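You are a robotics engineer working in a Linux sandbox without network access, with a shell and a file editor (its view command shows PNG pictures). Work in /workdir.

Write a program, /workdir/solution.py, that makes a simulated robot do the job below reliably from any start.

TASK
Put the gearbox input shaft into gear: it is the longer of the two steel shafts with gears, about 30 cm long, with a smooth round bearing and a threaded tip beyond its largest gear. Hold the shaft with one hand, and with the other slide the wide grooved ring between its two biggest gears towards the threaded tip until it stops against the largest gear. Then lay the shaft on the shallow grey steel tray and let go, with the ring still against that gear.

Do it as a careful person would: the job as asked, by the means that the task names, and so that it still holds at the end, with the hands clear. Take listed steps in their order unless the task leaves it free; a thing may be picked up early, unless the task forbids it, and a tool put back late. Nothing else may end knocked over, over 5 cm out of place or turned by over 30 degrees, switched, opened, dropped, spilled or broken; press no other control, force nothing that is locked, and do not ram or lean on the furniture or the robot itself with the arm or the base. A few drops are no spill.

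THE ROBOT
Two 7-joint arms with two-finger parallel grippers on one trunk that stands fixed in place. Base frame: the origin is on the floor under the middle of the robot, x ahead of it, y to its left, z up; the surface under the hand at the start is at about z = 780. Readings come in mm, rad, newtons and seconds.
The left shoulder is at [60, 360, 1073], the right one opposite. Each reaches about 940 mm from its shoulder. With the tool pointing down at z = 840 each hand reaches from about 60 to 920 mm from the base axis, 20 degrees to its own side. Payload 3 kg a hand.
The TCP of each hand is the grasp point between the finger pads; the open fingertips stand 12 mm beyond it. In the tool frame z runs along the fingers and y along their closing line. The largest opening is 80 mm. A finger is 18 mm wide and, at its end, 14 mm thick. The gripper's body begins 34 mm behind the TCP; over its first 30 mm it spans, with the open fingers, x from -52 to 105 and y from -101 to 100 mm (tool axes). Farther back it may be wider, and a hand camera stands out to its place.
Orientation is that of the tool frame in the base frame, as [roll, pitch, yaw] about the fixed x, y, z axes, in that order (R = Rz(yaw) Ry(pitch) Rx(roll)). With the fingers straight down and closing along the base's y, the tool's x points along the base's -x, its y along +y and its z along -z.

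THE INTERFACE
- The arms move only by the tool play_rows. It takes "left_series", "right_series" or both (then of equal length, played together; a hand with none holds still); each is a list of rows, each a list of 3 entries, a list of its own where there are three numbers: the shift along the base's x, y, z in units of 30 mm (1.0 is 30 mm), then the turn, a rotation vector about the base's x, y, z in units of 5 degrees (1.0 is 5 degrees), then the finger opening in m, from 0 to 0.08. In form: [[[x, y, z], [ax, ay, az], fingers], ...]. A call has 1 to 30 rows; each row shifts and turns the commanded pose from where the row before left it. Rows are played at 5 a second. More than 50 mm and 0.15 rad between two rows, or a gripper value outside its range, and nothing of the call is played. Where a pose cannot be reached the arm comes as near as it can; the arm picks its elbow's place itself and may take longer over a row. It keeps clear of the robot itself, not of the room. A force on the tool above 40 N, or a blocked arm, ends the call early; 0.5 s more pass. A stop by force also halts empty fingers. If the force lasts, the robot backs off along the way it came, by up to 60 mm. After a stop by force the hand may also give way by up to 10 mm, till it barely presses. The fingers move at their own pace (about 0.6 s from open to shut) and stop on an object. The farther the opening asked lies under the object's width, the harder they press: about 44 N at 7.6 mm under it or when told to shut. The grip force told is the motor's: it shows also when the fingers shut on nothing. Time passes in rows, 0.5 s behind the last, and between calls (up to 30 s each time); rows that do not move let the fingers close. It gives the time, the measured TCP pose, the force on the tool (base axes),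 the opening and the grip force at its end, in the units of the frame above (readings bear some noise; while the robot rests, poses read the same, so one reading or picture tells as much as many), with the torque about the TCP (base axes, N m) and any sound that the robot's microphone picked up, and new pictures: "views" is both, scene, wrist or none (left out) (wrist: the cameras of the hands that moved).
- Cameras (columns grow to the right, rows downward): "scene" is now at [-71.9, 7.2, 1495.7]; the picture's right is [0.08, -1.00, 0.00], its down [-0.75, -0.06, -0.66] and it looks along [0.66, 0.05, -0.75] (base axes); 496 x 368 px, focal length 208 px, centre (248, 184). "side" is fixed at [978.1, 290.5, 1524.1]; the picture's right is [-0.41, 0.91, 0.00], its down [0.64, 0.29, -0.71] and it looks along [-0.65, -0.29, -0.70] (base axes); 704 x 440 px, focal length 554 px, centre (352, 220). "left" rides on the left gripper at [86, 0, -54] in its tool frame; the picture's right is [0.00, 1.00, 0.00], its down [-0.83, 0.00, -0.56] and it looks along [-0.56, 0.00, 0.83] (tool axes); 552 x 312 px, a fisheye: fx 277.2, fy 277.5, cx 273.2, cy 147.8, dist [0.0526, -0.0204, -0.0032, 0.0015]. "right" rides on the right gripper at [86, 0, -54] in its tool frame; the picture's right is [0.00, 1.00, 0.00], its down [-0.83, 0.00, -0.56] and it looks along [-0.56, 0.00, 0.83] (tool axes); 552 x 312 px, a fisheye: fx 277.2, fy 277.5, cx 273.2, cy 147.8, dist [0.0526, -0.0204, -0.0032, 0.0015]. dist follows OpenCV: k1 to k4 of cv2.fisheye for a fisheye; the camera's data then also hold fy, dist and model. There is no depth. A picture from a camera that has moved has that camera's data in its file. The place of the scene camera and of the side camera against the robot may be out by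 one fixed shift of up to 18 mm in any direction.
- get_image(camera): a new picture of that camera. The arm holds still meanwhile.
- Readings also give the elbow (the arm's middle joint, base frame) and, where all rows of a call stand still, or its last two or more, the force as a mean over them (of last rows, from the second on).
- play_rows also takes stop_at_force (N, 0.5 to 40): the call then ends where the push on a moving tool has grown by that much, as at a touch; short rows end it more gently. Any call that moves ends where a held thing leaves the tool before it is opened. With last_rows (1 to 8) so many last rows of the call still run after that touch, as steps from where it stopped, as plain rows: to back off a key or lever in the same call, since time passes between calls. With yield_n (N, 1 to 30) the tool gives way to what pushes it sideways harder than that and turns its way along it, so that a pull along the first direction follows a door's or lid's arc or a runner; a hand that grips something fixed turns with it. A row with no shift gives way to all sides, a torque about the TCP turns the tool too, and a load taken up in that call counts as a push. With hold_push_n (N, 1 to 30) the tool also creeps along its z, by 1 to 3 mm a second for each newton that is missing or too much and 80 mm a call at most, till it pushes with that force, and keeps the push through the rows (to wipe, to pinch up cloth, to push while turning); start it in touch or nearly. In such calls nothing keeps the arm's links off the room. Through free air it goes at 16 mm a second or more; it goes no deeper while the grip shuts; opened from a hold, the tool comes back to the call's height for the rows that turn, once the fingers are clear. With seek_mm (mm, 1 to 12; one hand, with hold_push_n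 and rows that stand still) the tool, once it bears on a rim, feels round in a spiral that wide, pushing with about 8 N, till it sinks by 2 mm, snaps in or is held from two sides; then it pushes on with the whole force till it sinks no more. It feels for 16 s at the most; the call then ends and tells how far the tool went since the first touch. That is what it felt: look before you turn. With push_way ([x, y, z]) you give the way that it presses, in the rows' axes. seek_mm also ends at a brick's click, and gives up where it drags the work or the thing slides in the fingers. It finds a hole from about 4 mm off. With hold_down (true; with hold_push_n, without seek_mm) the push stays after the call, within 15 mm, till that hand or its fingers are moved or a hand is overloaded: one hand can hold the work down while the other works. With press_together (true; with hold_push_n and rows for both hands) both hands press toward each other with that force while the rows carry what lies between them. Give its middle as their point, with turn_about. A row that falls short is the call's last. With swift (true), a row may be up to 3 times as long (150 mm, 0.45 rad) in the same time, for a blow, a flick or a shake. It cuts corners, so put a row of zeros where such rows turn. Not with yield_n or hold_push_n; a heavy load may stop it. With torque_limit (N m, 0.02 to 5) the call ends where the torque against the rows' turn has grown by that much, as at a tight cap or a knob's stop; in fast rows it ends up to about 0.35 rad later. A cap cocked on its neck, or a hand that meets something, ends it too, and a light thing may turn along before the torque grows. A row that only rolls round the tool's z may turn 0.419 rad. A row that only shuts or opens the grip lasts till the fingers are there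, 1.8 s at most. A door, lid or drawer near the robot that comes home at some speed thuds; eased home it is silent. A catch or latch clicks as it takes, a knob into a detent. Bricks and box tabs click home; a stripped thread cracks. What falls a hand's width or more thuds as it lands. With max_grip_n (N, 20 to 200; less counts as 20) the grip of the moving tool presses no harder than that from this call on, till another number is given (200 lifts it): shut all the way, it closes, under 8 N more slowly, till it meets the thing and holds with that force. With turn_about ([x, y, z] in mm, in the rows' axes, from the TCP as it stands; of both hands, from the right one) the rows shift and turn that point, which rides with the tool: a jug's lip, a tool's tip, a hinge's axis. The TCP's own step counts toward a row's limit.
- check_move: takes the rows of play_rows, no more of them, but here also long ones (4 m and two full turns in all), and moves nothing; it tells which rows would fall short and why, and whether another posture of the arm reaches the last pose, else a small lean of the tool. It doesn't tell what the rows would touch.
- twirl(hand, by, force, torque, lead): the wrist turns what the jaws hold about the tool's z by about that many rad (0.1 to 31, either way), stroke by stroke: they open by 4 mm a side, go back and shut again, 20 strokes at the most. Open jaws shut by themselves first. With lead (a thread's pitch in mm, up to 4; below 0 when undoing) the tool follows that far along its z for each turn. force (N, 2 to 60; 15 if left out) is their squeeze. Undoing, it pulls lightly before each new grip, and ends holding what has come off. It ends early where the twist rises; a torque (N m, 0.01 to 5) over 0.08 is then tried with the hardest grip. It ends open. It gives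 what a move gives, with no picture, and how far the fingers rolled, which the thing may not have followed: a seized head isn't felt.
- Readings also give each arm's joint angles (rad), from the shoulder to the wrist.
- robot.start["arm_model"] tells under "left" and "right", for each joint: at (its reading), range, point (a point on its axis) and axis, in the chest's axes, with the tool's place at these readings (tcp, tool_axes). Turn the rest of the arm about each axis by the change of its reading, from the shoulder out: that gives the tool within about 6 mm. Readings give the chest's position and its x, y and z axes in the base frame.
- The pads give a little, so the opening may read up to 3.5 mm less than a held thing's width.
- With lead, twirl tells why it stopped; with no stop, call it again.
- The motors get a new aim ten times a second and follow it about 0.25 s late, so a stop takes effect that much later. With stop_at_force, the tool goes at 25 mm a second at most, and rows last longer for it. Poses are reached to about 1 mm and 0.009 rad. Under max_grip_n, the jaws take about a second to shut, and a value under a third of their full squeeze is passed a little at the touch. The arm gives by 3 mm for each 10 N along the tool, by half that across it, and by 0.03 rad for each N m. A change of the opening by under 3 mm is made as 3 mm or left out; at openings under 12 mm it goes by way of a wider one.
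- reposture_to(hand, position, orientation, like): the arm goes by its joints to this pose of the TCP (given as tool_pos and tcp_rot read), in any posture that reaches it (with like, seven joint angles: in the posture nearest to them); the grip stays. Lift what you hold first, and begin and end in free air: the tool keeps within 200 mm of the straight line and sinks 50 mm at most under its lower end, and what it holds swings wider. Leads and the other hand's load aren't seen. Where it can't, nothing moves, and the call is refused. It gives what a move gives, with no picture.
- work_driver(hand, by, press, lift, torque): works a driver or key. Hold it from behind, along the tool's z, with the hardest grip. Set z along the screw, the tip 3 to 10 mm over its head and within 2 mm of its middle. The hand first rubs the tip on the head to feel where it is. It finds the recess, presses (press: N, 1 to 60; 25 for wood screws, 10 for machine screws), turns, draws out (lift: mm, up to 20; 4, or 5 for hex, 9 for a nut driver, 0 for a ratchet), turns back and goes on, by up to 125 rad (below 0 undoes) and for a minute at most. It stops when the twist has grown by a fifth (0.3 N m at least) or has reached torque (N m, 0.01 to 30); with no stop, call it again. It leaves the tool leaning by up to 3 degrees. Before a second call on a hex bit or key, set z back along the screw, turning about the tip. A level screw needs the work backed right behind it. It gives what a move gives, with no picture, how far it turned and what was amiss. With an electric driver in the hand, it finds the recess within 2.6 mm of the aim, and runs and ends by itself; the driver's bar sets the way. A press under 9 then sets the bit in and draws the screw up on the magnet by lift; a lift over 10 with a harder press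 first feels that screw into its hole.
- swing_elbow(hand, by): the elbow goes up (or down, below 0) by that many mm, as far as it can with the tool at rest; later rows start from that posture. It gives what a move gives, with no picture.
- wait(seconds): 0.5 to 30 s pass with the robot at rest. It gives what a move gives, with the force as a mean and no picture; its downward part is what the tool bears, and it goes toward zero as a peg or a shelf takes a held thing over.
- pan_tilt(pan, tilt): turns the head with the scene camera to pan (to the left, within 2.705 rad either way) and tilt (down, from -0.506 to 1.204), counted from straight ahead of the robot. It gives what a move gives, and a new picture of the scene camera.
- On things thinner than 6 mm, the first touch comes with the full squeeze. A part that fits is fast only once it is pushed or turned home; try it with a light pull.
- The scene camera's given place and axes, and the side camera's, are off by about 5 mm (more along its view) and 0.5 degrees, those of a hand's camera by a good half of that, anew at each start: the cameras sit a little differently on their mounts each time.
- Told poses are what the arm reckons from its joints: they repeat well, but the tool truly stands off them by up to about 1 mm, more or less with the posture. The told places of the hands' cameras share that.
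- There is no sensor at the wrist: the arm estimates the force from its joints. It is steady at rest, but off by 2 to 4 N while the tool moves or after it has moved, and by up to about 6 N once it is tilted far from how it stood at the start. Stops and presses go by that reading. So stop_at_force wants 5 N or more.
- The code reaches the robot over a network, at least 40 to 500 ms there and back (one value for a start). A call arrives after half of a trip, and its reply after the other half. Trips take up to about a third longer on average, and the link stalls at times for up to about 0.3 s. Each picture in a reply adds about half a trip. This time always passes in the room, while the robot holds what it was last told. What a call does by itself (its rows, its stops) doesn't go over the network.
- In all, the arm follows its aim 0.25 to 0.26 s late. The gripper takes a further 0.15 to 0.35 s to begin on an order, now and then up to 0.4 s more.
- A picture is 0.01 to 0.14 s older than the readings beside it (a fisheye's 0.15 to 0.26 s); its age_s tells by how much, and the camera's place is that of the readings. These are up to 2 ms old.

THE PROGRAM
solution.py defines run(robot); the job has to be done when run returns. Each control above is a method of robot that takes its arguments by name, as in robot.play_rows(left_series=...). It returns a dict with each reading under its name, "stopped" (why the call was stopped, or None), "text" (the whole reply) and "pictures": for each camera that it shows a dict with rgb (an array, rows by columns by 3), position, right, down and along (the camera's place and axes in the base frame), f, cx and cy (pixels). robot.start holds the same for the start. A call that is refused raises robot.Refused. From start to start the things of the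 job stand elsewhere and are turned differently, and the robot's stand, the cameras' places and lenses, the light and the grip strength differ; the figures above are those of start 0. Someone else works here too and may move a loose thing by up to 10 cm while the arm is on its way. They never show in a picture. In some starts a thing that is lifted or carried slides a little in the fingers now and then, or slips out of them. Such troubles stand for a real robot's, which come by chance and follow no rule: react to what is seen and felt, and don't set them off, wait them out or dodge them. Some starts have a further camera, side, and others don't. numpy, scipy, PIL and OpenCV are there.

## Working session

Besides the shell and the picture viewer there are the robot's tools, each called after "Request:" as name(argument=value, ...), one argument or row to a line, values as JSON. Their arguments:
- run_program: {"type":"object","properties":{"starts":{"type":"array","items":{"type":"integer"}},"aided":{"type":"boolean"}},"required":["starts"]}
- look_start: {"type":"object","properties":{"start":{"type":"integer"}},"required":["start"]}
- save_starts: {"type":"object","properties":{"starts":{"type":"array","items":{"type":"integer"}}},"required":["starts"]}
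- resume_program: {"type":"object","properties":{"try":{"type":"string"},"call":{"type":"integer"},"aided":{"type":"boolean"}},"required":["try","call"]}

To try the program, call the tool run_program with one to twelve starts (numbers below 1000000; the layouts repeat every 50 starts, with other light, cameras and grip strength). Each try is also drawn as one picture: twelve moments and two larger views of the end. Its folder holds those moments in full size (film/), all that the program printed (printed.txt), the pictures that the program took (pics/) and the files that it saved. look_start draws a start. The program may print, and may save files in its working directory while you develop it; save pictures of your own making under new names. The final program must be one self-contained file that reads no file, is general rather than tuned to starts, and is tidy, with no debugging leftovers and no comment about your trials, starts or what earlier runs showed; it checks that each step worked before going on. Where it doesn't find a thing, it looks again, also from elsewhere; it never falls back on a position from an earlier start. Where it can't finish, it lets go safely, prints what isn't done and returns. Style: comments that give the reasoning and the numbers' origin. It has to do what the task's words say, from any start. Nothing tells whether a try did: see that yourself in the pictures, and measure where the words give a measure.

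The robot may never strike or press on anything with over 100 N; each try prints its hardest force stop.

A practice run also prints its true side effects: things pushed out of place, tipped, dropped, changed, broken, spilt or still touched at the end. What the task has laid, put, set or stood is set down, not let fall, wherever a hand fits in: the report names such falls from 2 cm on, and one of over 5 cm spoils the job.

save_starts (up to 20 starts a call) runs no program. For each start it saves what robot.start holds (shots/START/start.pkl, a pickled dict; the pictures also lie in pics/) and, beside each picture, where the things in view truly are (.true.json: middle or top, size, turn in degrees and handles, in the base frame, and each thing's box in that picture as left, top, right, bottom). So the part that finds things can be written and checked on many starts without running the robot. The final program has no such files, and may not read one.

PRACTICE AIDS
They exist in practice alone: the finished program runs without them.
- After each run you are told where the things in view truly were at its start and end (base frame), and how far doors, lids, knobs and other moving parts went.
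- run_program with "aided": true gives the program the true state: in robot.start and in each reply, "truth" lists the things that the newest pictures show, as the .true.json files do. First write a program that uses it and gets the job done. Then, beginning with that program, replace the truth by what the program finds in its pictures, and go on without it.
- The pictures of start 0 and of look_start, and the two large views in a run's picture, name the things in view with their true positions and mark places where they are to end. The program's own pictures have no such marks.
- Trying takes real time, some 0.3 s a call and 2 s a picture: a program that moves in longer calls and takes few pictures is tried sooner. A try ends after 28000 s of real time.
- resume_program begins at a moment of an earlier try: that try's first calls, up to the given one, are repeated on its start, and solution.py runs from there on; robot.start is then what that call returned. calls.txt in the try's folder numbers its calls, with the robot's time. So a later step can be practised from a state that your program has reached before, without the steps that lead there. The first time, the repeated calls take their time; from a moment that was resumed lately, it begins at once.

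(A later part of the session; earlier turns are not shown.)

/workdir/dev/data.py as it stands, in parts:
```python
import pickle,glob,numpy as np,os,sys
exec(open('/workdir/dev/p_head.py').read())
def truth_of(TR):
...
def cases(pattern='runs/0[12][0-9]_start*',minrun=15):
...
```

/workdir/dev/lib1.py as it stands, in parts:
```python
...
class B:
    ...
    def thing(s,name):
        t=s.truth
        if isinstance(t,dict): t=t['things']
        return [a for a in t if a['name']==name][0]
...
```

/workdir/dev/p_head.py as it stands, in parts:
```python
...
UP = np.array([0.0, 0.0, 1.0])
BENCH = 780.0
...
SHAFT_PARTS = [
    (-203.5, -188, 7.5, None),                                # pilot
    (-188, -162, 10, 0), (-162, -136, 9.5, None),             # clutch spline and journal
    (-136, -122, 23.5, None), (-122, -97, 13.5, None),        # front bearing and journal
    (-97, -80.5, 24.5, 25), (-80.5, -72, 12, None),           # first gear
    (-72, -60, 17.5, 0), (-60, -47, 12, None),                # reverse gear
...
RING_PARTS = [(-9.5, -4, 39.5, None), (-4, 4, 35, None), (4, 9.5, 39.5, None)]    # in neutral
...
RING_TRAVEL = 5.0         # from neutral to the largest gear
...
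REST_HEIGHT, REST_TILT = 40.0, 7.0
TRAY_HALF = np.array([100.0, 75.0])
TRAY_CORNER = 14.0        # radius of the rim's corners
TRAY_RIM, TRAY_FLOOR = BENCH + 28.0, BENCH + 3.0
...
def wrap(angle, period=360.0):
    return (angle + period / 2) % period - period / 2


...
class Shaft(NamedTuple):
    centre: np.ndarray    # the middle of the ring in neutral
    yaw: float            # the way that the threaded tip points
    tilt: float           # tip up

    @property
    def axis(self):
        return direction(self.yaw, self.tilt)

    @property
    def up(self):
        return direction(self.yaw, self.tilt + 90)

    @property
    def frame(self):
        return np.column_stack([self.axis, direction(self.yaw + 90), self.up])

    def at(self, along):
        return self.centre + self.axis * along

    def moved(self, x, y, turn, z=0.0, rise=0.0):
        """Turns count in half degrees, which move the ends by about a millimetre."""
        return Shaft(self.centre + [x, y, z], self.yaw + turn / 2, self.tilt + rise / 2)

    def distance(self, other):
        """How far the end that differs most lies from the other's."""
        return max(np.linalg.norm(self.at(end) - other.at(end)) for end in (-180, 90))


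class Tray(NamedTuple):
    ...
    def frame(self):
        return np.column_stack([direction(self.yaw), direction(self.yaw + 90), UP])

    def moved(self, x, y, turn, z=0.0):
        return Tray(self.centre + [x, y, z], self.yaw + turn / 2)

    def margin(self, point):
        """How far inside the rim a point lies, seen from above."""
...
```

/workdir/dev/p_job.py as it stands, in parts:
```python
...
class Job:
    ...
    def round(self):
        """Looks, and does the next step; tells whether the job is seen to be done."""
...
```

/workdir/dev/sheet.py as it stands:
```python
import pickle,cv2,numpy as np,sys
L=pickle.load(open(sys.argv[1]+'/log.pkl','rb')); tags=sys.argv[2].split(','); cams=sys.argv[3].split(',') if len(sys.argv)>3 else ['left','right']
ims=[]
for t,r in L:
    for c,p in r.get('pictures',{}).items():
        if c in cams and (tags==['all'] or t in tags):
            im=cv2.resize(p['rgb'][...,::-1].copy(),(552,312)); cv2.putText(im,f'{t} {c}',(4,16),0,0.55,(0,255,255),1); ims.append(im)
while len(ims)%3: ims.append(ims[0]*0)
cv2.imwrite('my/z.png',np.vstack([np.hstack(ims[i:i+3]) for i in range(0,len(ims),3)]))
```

```bash
cd /workdir/dev; mkdir -p old; cp p_*.py aid*.py old/
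python - <<'EOF'
import re
h=open('p_head.py').read()
h=h.replace('''    def at(self, along):
        return self.centre + self.axis * along

''','''    @property
    def aim(self):
        """Where to point a camera: at the ring, with both ends in the picture."""
        return self.at(-10)

    @property
    def ends(self):
        return np.array([self.at(-180), self.at(90)])

    def at(self, along):
        return self.centre + self.axis * along

''')
h=h.replace('''        return max(np.linalg.norm(self.at(end) - other.at(end)) for end in (-180, 90))
''','''        return np.linalg.norm(self.ends - other.ends, axis=1).max()
''')
h=h.replace('''    def moved(self, x, y, turn, z=0.0):
        return Tray(self.centre + [x, y, z], self.yaw + turn / 2)

''','''    @property
    def aim(self):
        return self.centre

    def moved(self, x, y, turn, z=0.0):
        return Tray(self.centre + [x, y, z], self.yaw + turn / 2)

    def distance(self, other):
        """Seen from above; a degree moves the corners by about 2 mm."""
        return np.linalg.norm((self.centre - other.centre)[:2]) + 2 * abs(wrap(self.yaw - other.yaw, 180))

''')
open('p_head.py','w').write(h)
EOF
cat > p_vision.py <<'EOF'
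# ---------------------------------------------------------------------------------------------
# Seeing
#
# Polished steel mirrors the bench, so its brightness says little. The things are found by the
# directions of their edges instead: outlines, shoulders and gear teeth, laid over the picture.
# A direction is kept as a complex number of twice its angle, which is the same both ways along it.
# ---------------------------------------------------------------------------------------------
# The search covers all of the bench that the hands reach.
GRID_STEP, LAYER_STEP = 3.0, 16.0
GRID_X, GRID_Y = np.arange(200, 1010, GRID_STEP), np.arange(-720, 720, GRID_STEP)
BLURS = (3.0, 1.5, 0.7)       # in pixels; a blurred picture draws a fit in from farther off
LOOK_DISTANCE = 225.0         # the nearest from which a hand's camera sees the whole shaft or tray
CAMERA_ERROR = 14.0           # the most that a camera on its mount puts a thing out of place

# Agreements, as View.fit counts them. Mirroring steel shows only some of its edges: from close by the
# shaft agrees by about 0.4 and the tray by 0.6, and other things pass for them by 0.25 and 0.35.
SHAFT_SEEN, TRAY_SEEN = 0.30, 0.42
WORTH_A_LOOK = 0.14           # from afar
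STILL_THERE = 0.23            # at a known place, in a slanting or partly hidden view


class Edges(NamedTuple):
    """Short pieces of edge in a thing's own axes."""
    points: np.ndarray
    tangents: np.ndarray
    weights: np.ndarray


class Match(NamedTuple):
    thing: NamedTuple
    agreement: float          # 1 if each edge shows clearly, 0 for a chance picture


def best(matches):
    return max(matches, key=lambda match: match.agreement)


def doubled(directions):
    return (directions / (np.abs(directions) + 1e-9)) ** 2


def sample(image, pixels):
    table = np.atleast_2d(pixels)
    values = cv2.remap(image, table.real.astype(np.float32), table.imag.astype(np.float32), cv2.INTER_LINEAR)
    return values.reshape(pixels.shape + image.shape[2:])


class View:
    """A hand camera's picture, with the direction of the edge at each pixel."""

    def __init__(self, picture):
        self.picture = picture
        self.rgb = picture["rgb"].astype(np.float32)
        self.eye = np.array(picture["position"])
        self.axes = np.array([picture[name] for name in ("right", "down", "along")])
        light = cv2.GaussianBlur(np.log(self.rgb.mean(axis=2) + 25), (0, 0), 0.7)
        dx, dy = (cv2.Sobel(light, cv2.CV_32F, *order, scale=1 / 8) for order in ((1, 0), (0, 1)))
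        # The hand's own fingers fill the picture's lower corners.
        rows, columns = np.indices(light.shape)
        clear = (rows - picture["cy"] < 65) | (np.abs(columns - picture["cx"]) < 80)
        # Any edge that stands out of the grain, about 2.5 % a pixel, counts the same.
        scale = clear / (dx * dx + dy * dy + 0.025 ** 2)
        field = np.dstack([(dy * dy - dx * dx) * scale, -2 * dx * dy * scale])
        self.fields = {blur: cv2.GaussianBlur(field, (0, 0), blur) for blur in BLURS}

    def project(self, points):
        """Places in the fisheye picture, as column + i * row."""
        picture = self.picture
        x, y, z = np.moveaxis((points - self.eye) @ self.axes.T, -1, 0)
        radius = np.hypot(x, y) + 1e-9
        angle = np.arctan2(radius, z)
        scale = angle * np.polyval([*picture["dist"][::-1], 1], angle ** 2) / radius
        return (picture["cx"] + picture["f"] * scale * x) + 1j * (picture["cy"] + picture["fy"] * scale * y)

    def directions(self, points, blur):
        return sample(self.fields[blur], self.project(points)) @ [1, 1j]

    def expected(self, points, tangents):
        return doubled(self.project(points + tangents) - self.project(points))

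    def best_places(self, edges, height, yaws, count=6):
        """Tries edges as seen from above at all places and yaws; gives the best few (centre, yaw).

        Edges at different heights shift against each other in a slanting view, so they go in layers.
        """
        plane = np.stack(np.broadcast_arrays(GRID_X[:, None], GRID_Y, height), axis=-1)
        levels = np.round(edges.points[:, 2] / LAYER_STEP) * LAYER_STEP
        spectra = {}
        for level in np.unique(levels):
            # The picture's rows count downward, so its angles run the other way than the bench's.
            layer = plane + UP * level
            field = self.directions(layer, BLURS[1]).conj() * self.expected(layer, [1, 0, 0])
            # Less its local mean, or any broad patch of parallel lines would match.
            spectra[level] = fft.fft2((field - ndimage.gaussian_filter(field, 3)).astype(np.complex64))
        places = edges.points[:, :2] @ [1, 1j]
        pattern = edges.weights * doubled(edges.tangents[:, :2] @ [1, 1j])
        scores = []
        for spin in np.exp(1j * np.radians(yaws)):
            total = 0
            for level, spectrum in spectra.items():
                cells, template = np.round(places[levels == level] * spin / GRID_STEP), np.zeros_like(spectrum)
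                np.add.at(template, (cells.real.astype(int), cells.imag.astype(int)),
                          pattern[levels == level] * spin ** 2)
                total = total + spectrum * fft.fft2(template).conj()
            scores.append(fft.ifft2(total).real)
        scores, found = np.array(scores), []
        for _ in range(count):
            turn, row, column = np.unravel_index(scores.argmax(), scores.shape)
            found.append((plane[row, column], float(yaws[turn])))
            nearby = (turn + np.arange(-3, 4)) % len(yaws)
            scores[nearby, max(row - 3, 0):row + 4, max(column - 3, 0):column + 4] = 0
        return found

    def fit(self, thing, edges, freedoms, blurs=BLURS):
        """Moves a thing, by the first so many arguments of its moved(), till its edges lie on the picture's."""
        expected = self.expected(thing.centre + edges.points @ thing.frame.T, edges.tangents @ thing.frame.T)
        weights = expected.conj() * edges.weights / edges.weights.sum()

        def agreement(change, blur):
            moved = thing.moved(*change)
            return (self.directions(moved.centre + edges.points @ moved.frame.T, blur) @ weights).real

        def misfit(change, blur):
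            # A leash keeps the fit from running off to something else.
            return (np.linalg.norm(change) / 70) ** 4 - agreement(change, blur)

        change = np.zeros(freedoms)
        for blur in blurs:
            steps = change + np.vstack([np.zeros(freedoms), np.eye(freedoms) * 1.5 * blur])
            change = optimize.minimize(misfit, change, args=(blur,), method="Nelder-Mead",
                                       options={"initial_simplex": steps, "xatol": 0.1, "fatol": 1e-3}).x
        return Match(thing.moved(*change), agreement(change, blurs[-1]))

    def lowered(self, thing, drop):
        """A camera's place is least sure along its view, so a known height is met by sliding that way."""
        along = self.axes[2]
        if abs(drop) > CAMERA_ERROR:
            return thing
        return thing._replace(centre=thing.centre - along * drop / along[2])


# ----- the shaft

def shaft_parts(travel):
    return SHAFT_PARTS + [(start + travel, end + travel, *rest) for start, end, *rest in RING_PARTS]


def shaft_edges(eye, travel, step=2.0):
    """The edges that can be seen from a place in the shaft's own axes."""
    parts, distance, facing = shaft_parts(travel), np.hypot(*eye[1:]), np.arctan2(eye[2], eye[1])
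    groups = []   # each: place along the shaft, radius, angle round it, the edge's angle to the axis, weight
    for start, end, radius, teeth in parts:
        along = np.arange(start + step / 2, end, step)[:, None]
        outline = facing + np.array([-1, 1]) * np.arccos(min(radius / distance, 1))
        face = facing + np.arange(-0.9, 0.9, 2 * step / radius)
        groups.append((along, radius, outline, 0, 1.0))
        groups.append((np.array([[start], [end]]), radius, np.arange(0, 2 * np.pi, step / radius), 90, 0.7))
        if teeth is not None:
            groups.append((along, radius - 1, face, teeth, 1.0))
        else:
            # Smooth parts show faint streaks of light along them, the ring grooves round it.
            groups.append((along, radius, face, 90 if radius > 34 else 0, 0.3))
    along, radius, angle, slant, weights = np.hstack(
        [np.reshape(np.broadcast_arrays(*group), (5, -1)) for group in groups])
    slant = np.radians(slant)
    points = np.column_stack([along, radius * np.cos(angle), radius * np.sin(angle)])
    tangents = np.column_stack([np.cos(slant), -np.sin(slant) * np.sin(angle), np.sin(slant) * np.cos(angle)])

    # An edge is hidden if the line of sight runs through one of the parts.
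    sight = (eye - points) / np.linalg.norm(eye - points, axis=1, keepdims=True)
    rays = points[:, None] + sight[:, None] * np.arange(2, 90, 3.0)[:, None]
    along, off_axis = rays[..., 0], np.hypot(rays[..., 1], rays[..., 2])
    seen = ~np.any([(along > start - 1) & (along < end + 1) & (off_axis < radius - 1.2)
                    for start, end, radius, _ in parts], axis=(0, 2))
    return Edges(points[seen], tangents[seen], weights[seen])


def fit_shaft(view, guess, travel=RING_TRAVEL / 2, freedoms=5, blurs=BLURS):
    return view.fit(guess, shaft_edges((view.eye - guess.centre) @ guess.frame, travel), freedoms, blurs)


def search_shaft(view):
    edges = shaft_edges(UP * 1000, RING_TRAVEL / 2)
    return best(fit_shaft(view, Shaft(centre, yaw, REST_TILT / 2))
                for centre, yaw in view.best_places(edges, BENCH + REST_HEIGHT, np.arange(0, 360, 4)))


def ring_is_in_gear(view, shaft):
    """By two signs: the place at which the ring's edges fit, and the brass ring that it covers in gear."""
    neutral, engaged = (fit_shaft(view, shaft, travel, blurs=BLURS[-1:]) for travel in (0, RING_TRAVEL))
    shaft = best([neutral, engaged]).thing
    _, y, z = (view.eye - shaft.centre) @ shaft.frame
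    face = np.arctan2(z, y) + np.linspace(-0.8, 0.8, 33)

    def yellowness(start, end):
        points = np.stack(np.broadcast_arrays(np.arange(start, end + 1.0)[:, None],
                                              33 * np.cos(face), 33 * np.sin(face)), axis=-1)
        colours = sample(view.rgb, view.project(shaft.centre + points @ shaft.frame.T)).mean(axis=1) + 10
        return np.log(colours[:, :2].mean(axis=1) / colours[:, 2])

    # Brass is about 0.18 yellower than the steel ring beside it, in any light, and the right place of
    # the ring agrees better by about 0.02. So scaled, each sign is about +1 in gear and -1 in neutral.
    brass = yellowness(11, 14).mean() - np.median(yellowness(-6, 6))
    return (engaged.agreement - neutral.agreement) / 0.02 + (1 - brass / 0.09) > 0


def gap_under(shaft, floor):
    return min(shaft.at(end)[2] - radius for *ends, radius, _ in shaft_parts(0) for end in ends) - floor


def confirm_shaft(views, shaft, travel):
    """The shaft at the mean of all sightings, or None if no view shows it where it was."""
    rows, shifts = [np.eye(2)], [np.zeros(2)]
    for view in views:
        seen, agreement = fit_shaft(view, shaft, travel, freedoms=4)
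        across = view.axes[:2]
        if agreement > STILL_THERE and np.abs((seen.ends - shaft.ends) @ across.T).max() < CAMERA_ERROR:
            rows.append(across[:, :2])
            shifts.append(across @ (seen.centre - shaft.centre))
    if len(rows) == 1:
        return None
    return shaft.moved(*np.linalg.lstsq(np.vstack(rows), np.hstack(shifts), rcond=None)[0], turn=0)


# ----- the tray

def tray_edges(step=2.0):
    """Rounded rectangles: the outer and the inner side of the rolled rim, and the foot of the wall."""
    pieces = []   # each: place, direction, height
    for grown, height in (3.5, -2), (-1.5, -1), (-1.5, -26):
        radius = TRAY_CORNER + grown
        arc = np.exp(1j * np.arange(0, np.pi / 2, step / radius))
        for side in range(4):
            reach, half = np.roll(TRAY_HALF, side) - TRAY_CORNER
            across = np.arange(-half, half, step)
            places = np.r_[reach + radius + 1j * across, reach + 1j * half + radius * arc]
            pieces.append((places * 1j ** side, np.r_[np.ones(len(across)), arc] * 1j ** (side + 1), height))
    places, directions, heights = np.hstack([np.broadcast_arrays(*piece) for piece in pieces])
    return Edges(np.column_stack([places.real, places.imag, heights.real]),
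                 np.column_stack([directions.real, directions.imag, np.zeros(len(places))]), np.ones(len(places)))


def fit_tray(view, guess):
    tray, agreement = view.fit(guess, tray_edges(), 4)
    return Match(view.lowered(tray, tray.centre[2] - TRAY_RIM), agreement)


def search_tray(view):
    return best(fit_tray(view, Tray(centre, yaw))
                for centre, yaw in view.best_places(tray_edges(), TRAY_RIM, np.arange(0, 180, 3)))


EOF
cat > v13.py <<'EOF'
exec(open('/workdir/dev/data.py').read()); exec(open('/workdir/dev/p_vision.py').read())
from multiprocessing import Pool
np.set_printoptions(precision=1,suppress=True,linewidth=200)
C=[c for c in cases() if c['run']!='016_start31' and c['tag']=='carry_to_tray/picture']
rng=np.random.default_rng(0)
def tra(c):
    out=''
    for p,cam in zip(c['pics'],c['cams']):
        v=View(p)
        s,sc=fit_tray(v,c['tray']); t,ts=search_tray(v)
        bad=[]
        for k in range(8):
            a=k*np.pi/4; r=rng.uniform(25,100); g=c['tray'].moved(r*np.cos(a),r*np.sin(a),0); s2,sc2=fit_tray(v,g)
            if s2.distance(g)<20: bad.append(sc2)
        out+=f" | {cam[0]} {sc:.2f} d{s.distance(c['tray']):3.0f} bad {max(bad,default=0):.2f} search {ts:.2f} d{t.distance(c['tray']):3.0f}"
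    return f"{c['run'][4:]:8} {out}"
with Pool(2) as P:
    for l in P.imap(tra,C): print(l)
EOF
export OMP_NUM_THREADS=1 OPENBLAS_NUM_THREADS=1; cd ..; python dev/v13.py; python dev/sheet.py runs/020_start57 carry_to_tray/picture,carry_to_tray/hover/picture
```

```text
start3    | l 0.21 d  3 bad 0.16 search 0.22 d208 | r 0.10 d 13 bad 0.11 search 0.19 d310
start9    | l 0.29 d  5 bad 0.19 search 0.36 d271 | r 0.11 d 18 bad 0.13 search 0.15 d331
start1    | l 0.34 d  5 bad 0.31 search 0.25 d218 | r 0.12 d 14 bad 0.13 search 0.16 d102
start11   | l 0.23 d  6 bad 0.14 search 0.23 d  6 | r 0.10 d 11 bad 0.14 search 0.19 d347
start12   | l 0.29 d  7 bad 0.18 search 0.18 d186 | r 0.14 d  6 bad 0.08 search 0.16 d175
start24   | l 0.25 d  4 bad 0.19 search 0.26 d  9 | r 0.13 d  5 bad 0.14 search 0.14 d165
start32   | l 0.32 d  1 bad 0.19 search 0.32 d  1 | r 0.09 d 14 bad 0.15 search 0.17 d295
start38   | l 0.28 d  4 bad 0.13 search 0.28 d  4 | r 0.11 d 22 bad 0.16 search 0.17 d253
start6    | l 0.26 d  1 bad 0.17 search 0.26 d  1 | r 0.18 d 18 bad 0.22 search 0.21 d 24
start20   | l 0.30 d  3 bad 0.19 search 0.30 d  3 | r 0.14 d 19 bad 0.15 search 0.15 d298
start30   | l 0.25 d  3 bad 0.14 search 0.25 d  3 | r 0.15 d 18 bad 0.14 search 0.16 d110
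start31   | l 0.29 d  2 bad 0.19 search 0.29 d  3 | r 0.16 d 21 bad 0.10 search 0.25 d149
start52   | l 0.22 d  5 bad 0.18 search 0.22 d  5 | r 0.11 d  6 bad 0.11 search 0.22 d399
start54   | l 0.36 d  4 bad 0.24 search 0.41 d388 | r 0.18 d  8 bad 0.14 search 0.24 d209
start55   | l 0.29 d  2 bad 0.19 search 0.29 d  2 | r 0.15 d  2 bad 0.16 search 0.17 d304
start57   | l 0.21 d  4 bad 0.15 search 0.22 d216 | r 0.10 d 18 bad 0.15 search 0.17 d121
start58   | l 0.24 d  9 bad 0.19 search 0.24 d  9 | r 0.10 d  5 bad 0.16 search 0.19 d396
start60   | l 0.28 d  1 bad 0.17 search 0.28 d  1 | r 0.09 d 14 bad 0.15 search 0.20 d377
start63   | l 0.29 d  1 bad 0.21 search 0.29 d  1 | r 0.13 d 10 bad 0.18 search 0.22 d372
start64   | l 0.24 d  5 bad 0.18 search 0.26 d209 | r 0.11 d 10 bad 0.09 search 0.14 d122
```

View /workdir/my/z.png

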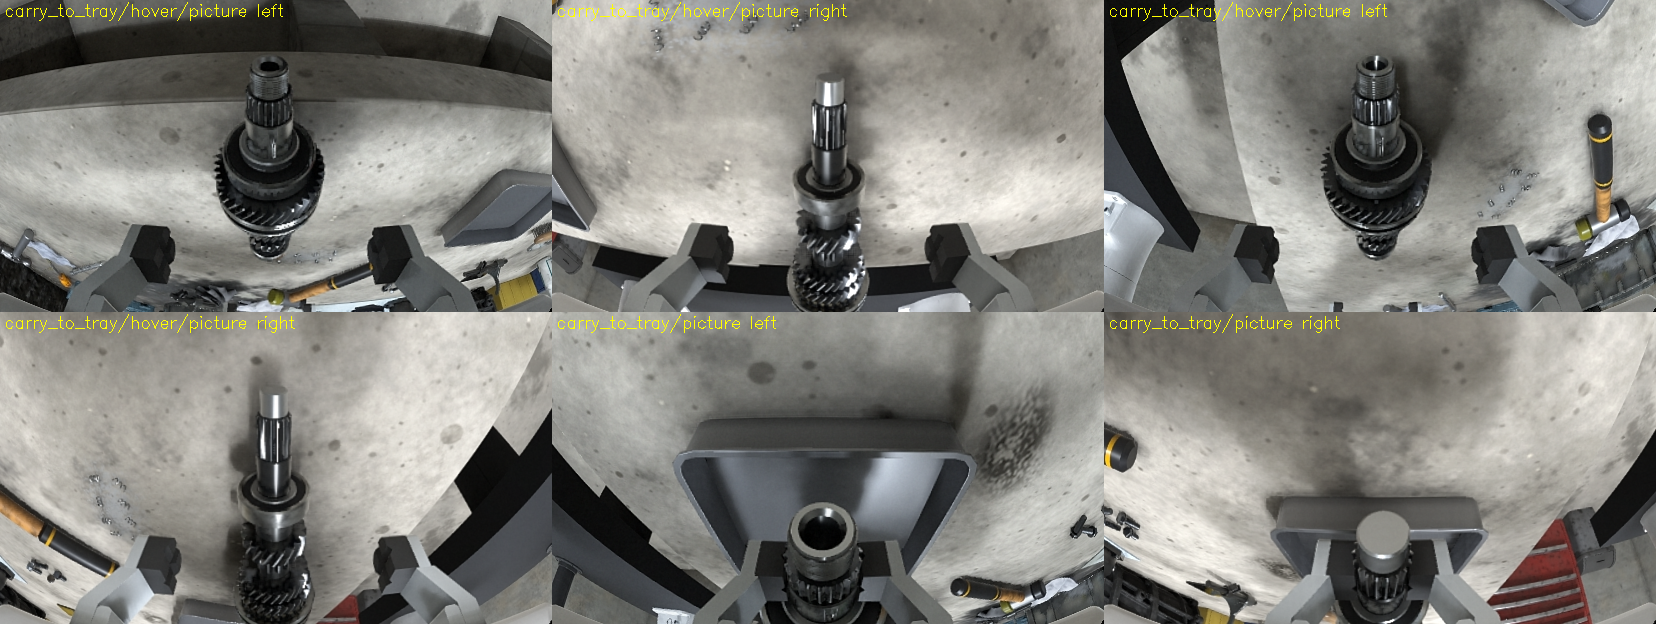

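```bash
cd /workdir/dev; cat > v14.py <<'EOF'
exec(open('/workdir/dev/data.py').read()); exec(open('/workdir/dev/p_vision.py').read())
from multiprocessing import Pool
np.set_printoptions(precision=1,suppress=True,linewidth=200)
C=[c for c in cases() if c['run']!='016_start31' and c['tag']=='carry_to_tray/picture']
def chk(view,tray):
    edges=tray_edges(); p=view.picture
    px=view.project(tray.centre+edges.points@tray.frame.T)-complex(p['cx'],p['cy'])
    seen=(px.imag<np.where(abs(px.real)<45,35,62))&(px.imag>-p['cy'])&(abs(px.real)<p['cx'])
    if seen.sum()<30: return 0,0
    t,a=view.fit(tray,Edges(*(x[seen] for x in edges)),4)
    d=np.abs(view.axes[:2]@(t.centre-tray.centre)).max()
    return (a if d<CAMERA_ERROR and abs(t.yaw-tray.yaw)<6 and np.linalg.norm(t.centre-tray.centre)<22 else 0),seen.mean()
def tra(c):
    rng=np.random.default_rng(0)
    V=[View(p) for p in c['pics']]
    g=[chk(v,c['tray']) for v in V]; B=[]
    g2=min(np.mean([chk(v,t)[0] for v in V]) for t in [c['tray'].moved(*rng.uniform(-6,6,2),rng.uniform(-2,2)) for k in range(6)])
    for k in range(24):
        a=k*np.pi/12; r=rng.uniform(25,100); t=c['tray'].moved(r*np.cos(a),r*np.sin(a),0)
        B.append([chk(v,t)[0] for v in V])
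    B=np.array(B)
    return f"{c['run'][4:]:8} l {g[0][0]:.2f} ({g[0][1]:.2f}) r {g[1][0]:.2f} ({g[1][1]:.2f}) mean {(g[0][0]+g[1][0])/2:.2f} noisy {g2:.2f} | bad l {B[:,0].max():.2f} r {B[:,1].max():.2f} mean {np.round(np.sort(B.mean(1))[-3:],2).tolist()}"
with Pool(2) as P:
    for l in P.imap(tra,C): print(l)
EOF
export OMP_NUM_THREADS=1 OPENBLAS_NUM_THREADS=1; python v14.py
```

```text
start3   l 0.59 (0.41) r 0.51 (0.07) mean 0.55 noisy 0.29 | bad l 0.34 r 0.75 mean [0.18, 0.42, 0.54]
start9   l 0.59 (0.42) r 0.49 (0.08) mean 0.54 noisy 0.29 | bad l 0.34 r 0.54 mean [0.23, 0.28, 0.42]
start1   l 0.64 (0.42) r 0.56 (0.07) mean 0.60 noisy 0.32 | bad l 0.51 r 0.60 mean [0.31, 0.39, 0.51]
start11  l 0.58 (0.40) r 0.54 (0.07) mean 0.56 noisy 0.29 | bad l 0.36 r 0.81 mean [0.27, 0.48, 0.55]
start12  l 0.65 (0.42) r 0.00 (0.00) mean 0.33 noisy 0.30 | bad l 0.46 r 0.22 mean [0.16, 0.18, 0.23]
start24  l 0.53 (0.43) r 0.65 (0.04) mean 0.59 noisy 0.26 | bad l 0.43 r 0.26 mean [0.17, 0.18, 0.23]
start32  l 0.67 (0.41) r 0.58 (0.08) mean 0.63 noisy 0.34 | bad l 0.47 r 0.60 mean [0.25, 0.26, 0.42]
start38  l 0.59 (0.43) r 0.00 (0.03) mean 0.30 noisy 0.25 | bad l 0.46 r 0.66 mean [0.23, 0.33, 0.39]
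start6   l 0.58 (0.41) r 0.51 (0.07) mean 0.54 noisy 0.49 | bad l 0.31 r 0.53 mean [0.16, 0.26, 0.4]
start20  l 0.60 (0.43) r 0.00 (0.07) mean 0.30 noisy 0.30 | bad l 0.38 r 0.53 mean [0.19, 0.31, 0.38]
start30  l 0.63 (0.42) r 0.61 (0.07) mean 0.62 noisy 0.31 | bad l 0.38 r 0.52 mean [0.24, 0.26, 0.41]
start31  l 0.63 (0.42) r 0.57 (0.07) mean 0.60 noisy 0.31 | bad l 0.39 r 0.68 mean [0.23, 0.32, 0.47]
start52  l 0.57 (0.43) r 0.76 (0.08) mean 0.67 noisy 0.29 | bad l 0.73 r 0.29 mean [0.25, 0.37, 0.47]
start54  l 0.61 (0.48) r 0.62 (0.09) mean 0.62 noisy 0.58 | bad l 0.36 r 0.25 mean [0.18, 0.2, 0.27]
start55  l 0.62 (0.42) r 0.59 (0.08) mean 0.61 noisy 0.53 | bad l 0.32 r 0.37 mean [0.22, 0.23, 0.27]
start57  l 0.56 (0.43) r 0.70 (0.07) mean 0.63 noisy 0.28 | bad l 0.36 r 0.57 mean [0.21, 0.23, 0.41]
start58  l 0.62 (0.42) r 0.54 (0.07) mean 0.58 noisy 0.50 | bad l 0.45 r 0.78 mean [0.33, 0.39, 0.53]
start60  l 0.61 (0.43) r 0.48 (0.09) mean 0.55 noisy 0.48 | bad l 0.44 r 0.74 mean [0.37, 0.51, 0.55]
start63  l 0.60 (0.43) r 0.43 (0.07) mean 0.52 noisy 0.30 | bad l 0.41 r 0.56 mean [0.21, 0.24, 0.4]
start64  l 0.63 (0.42) r 0.48 (0.11) mean 0.56 noisy 0.48 | bad l 0.35 r 0.54 mean [0.24, 0.27, 0.28]
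```

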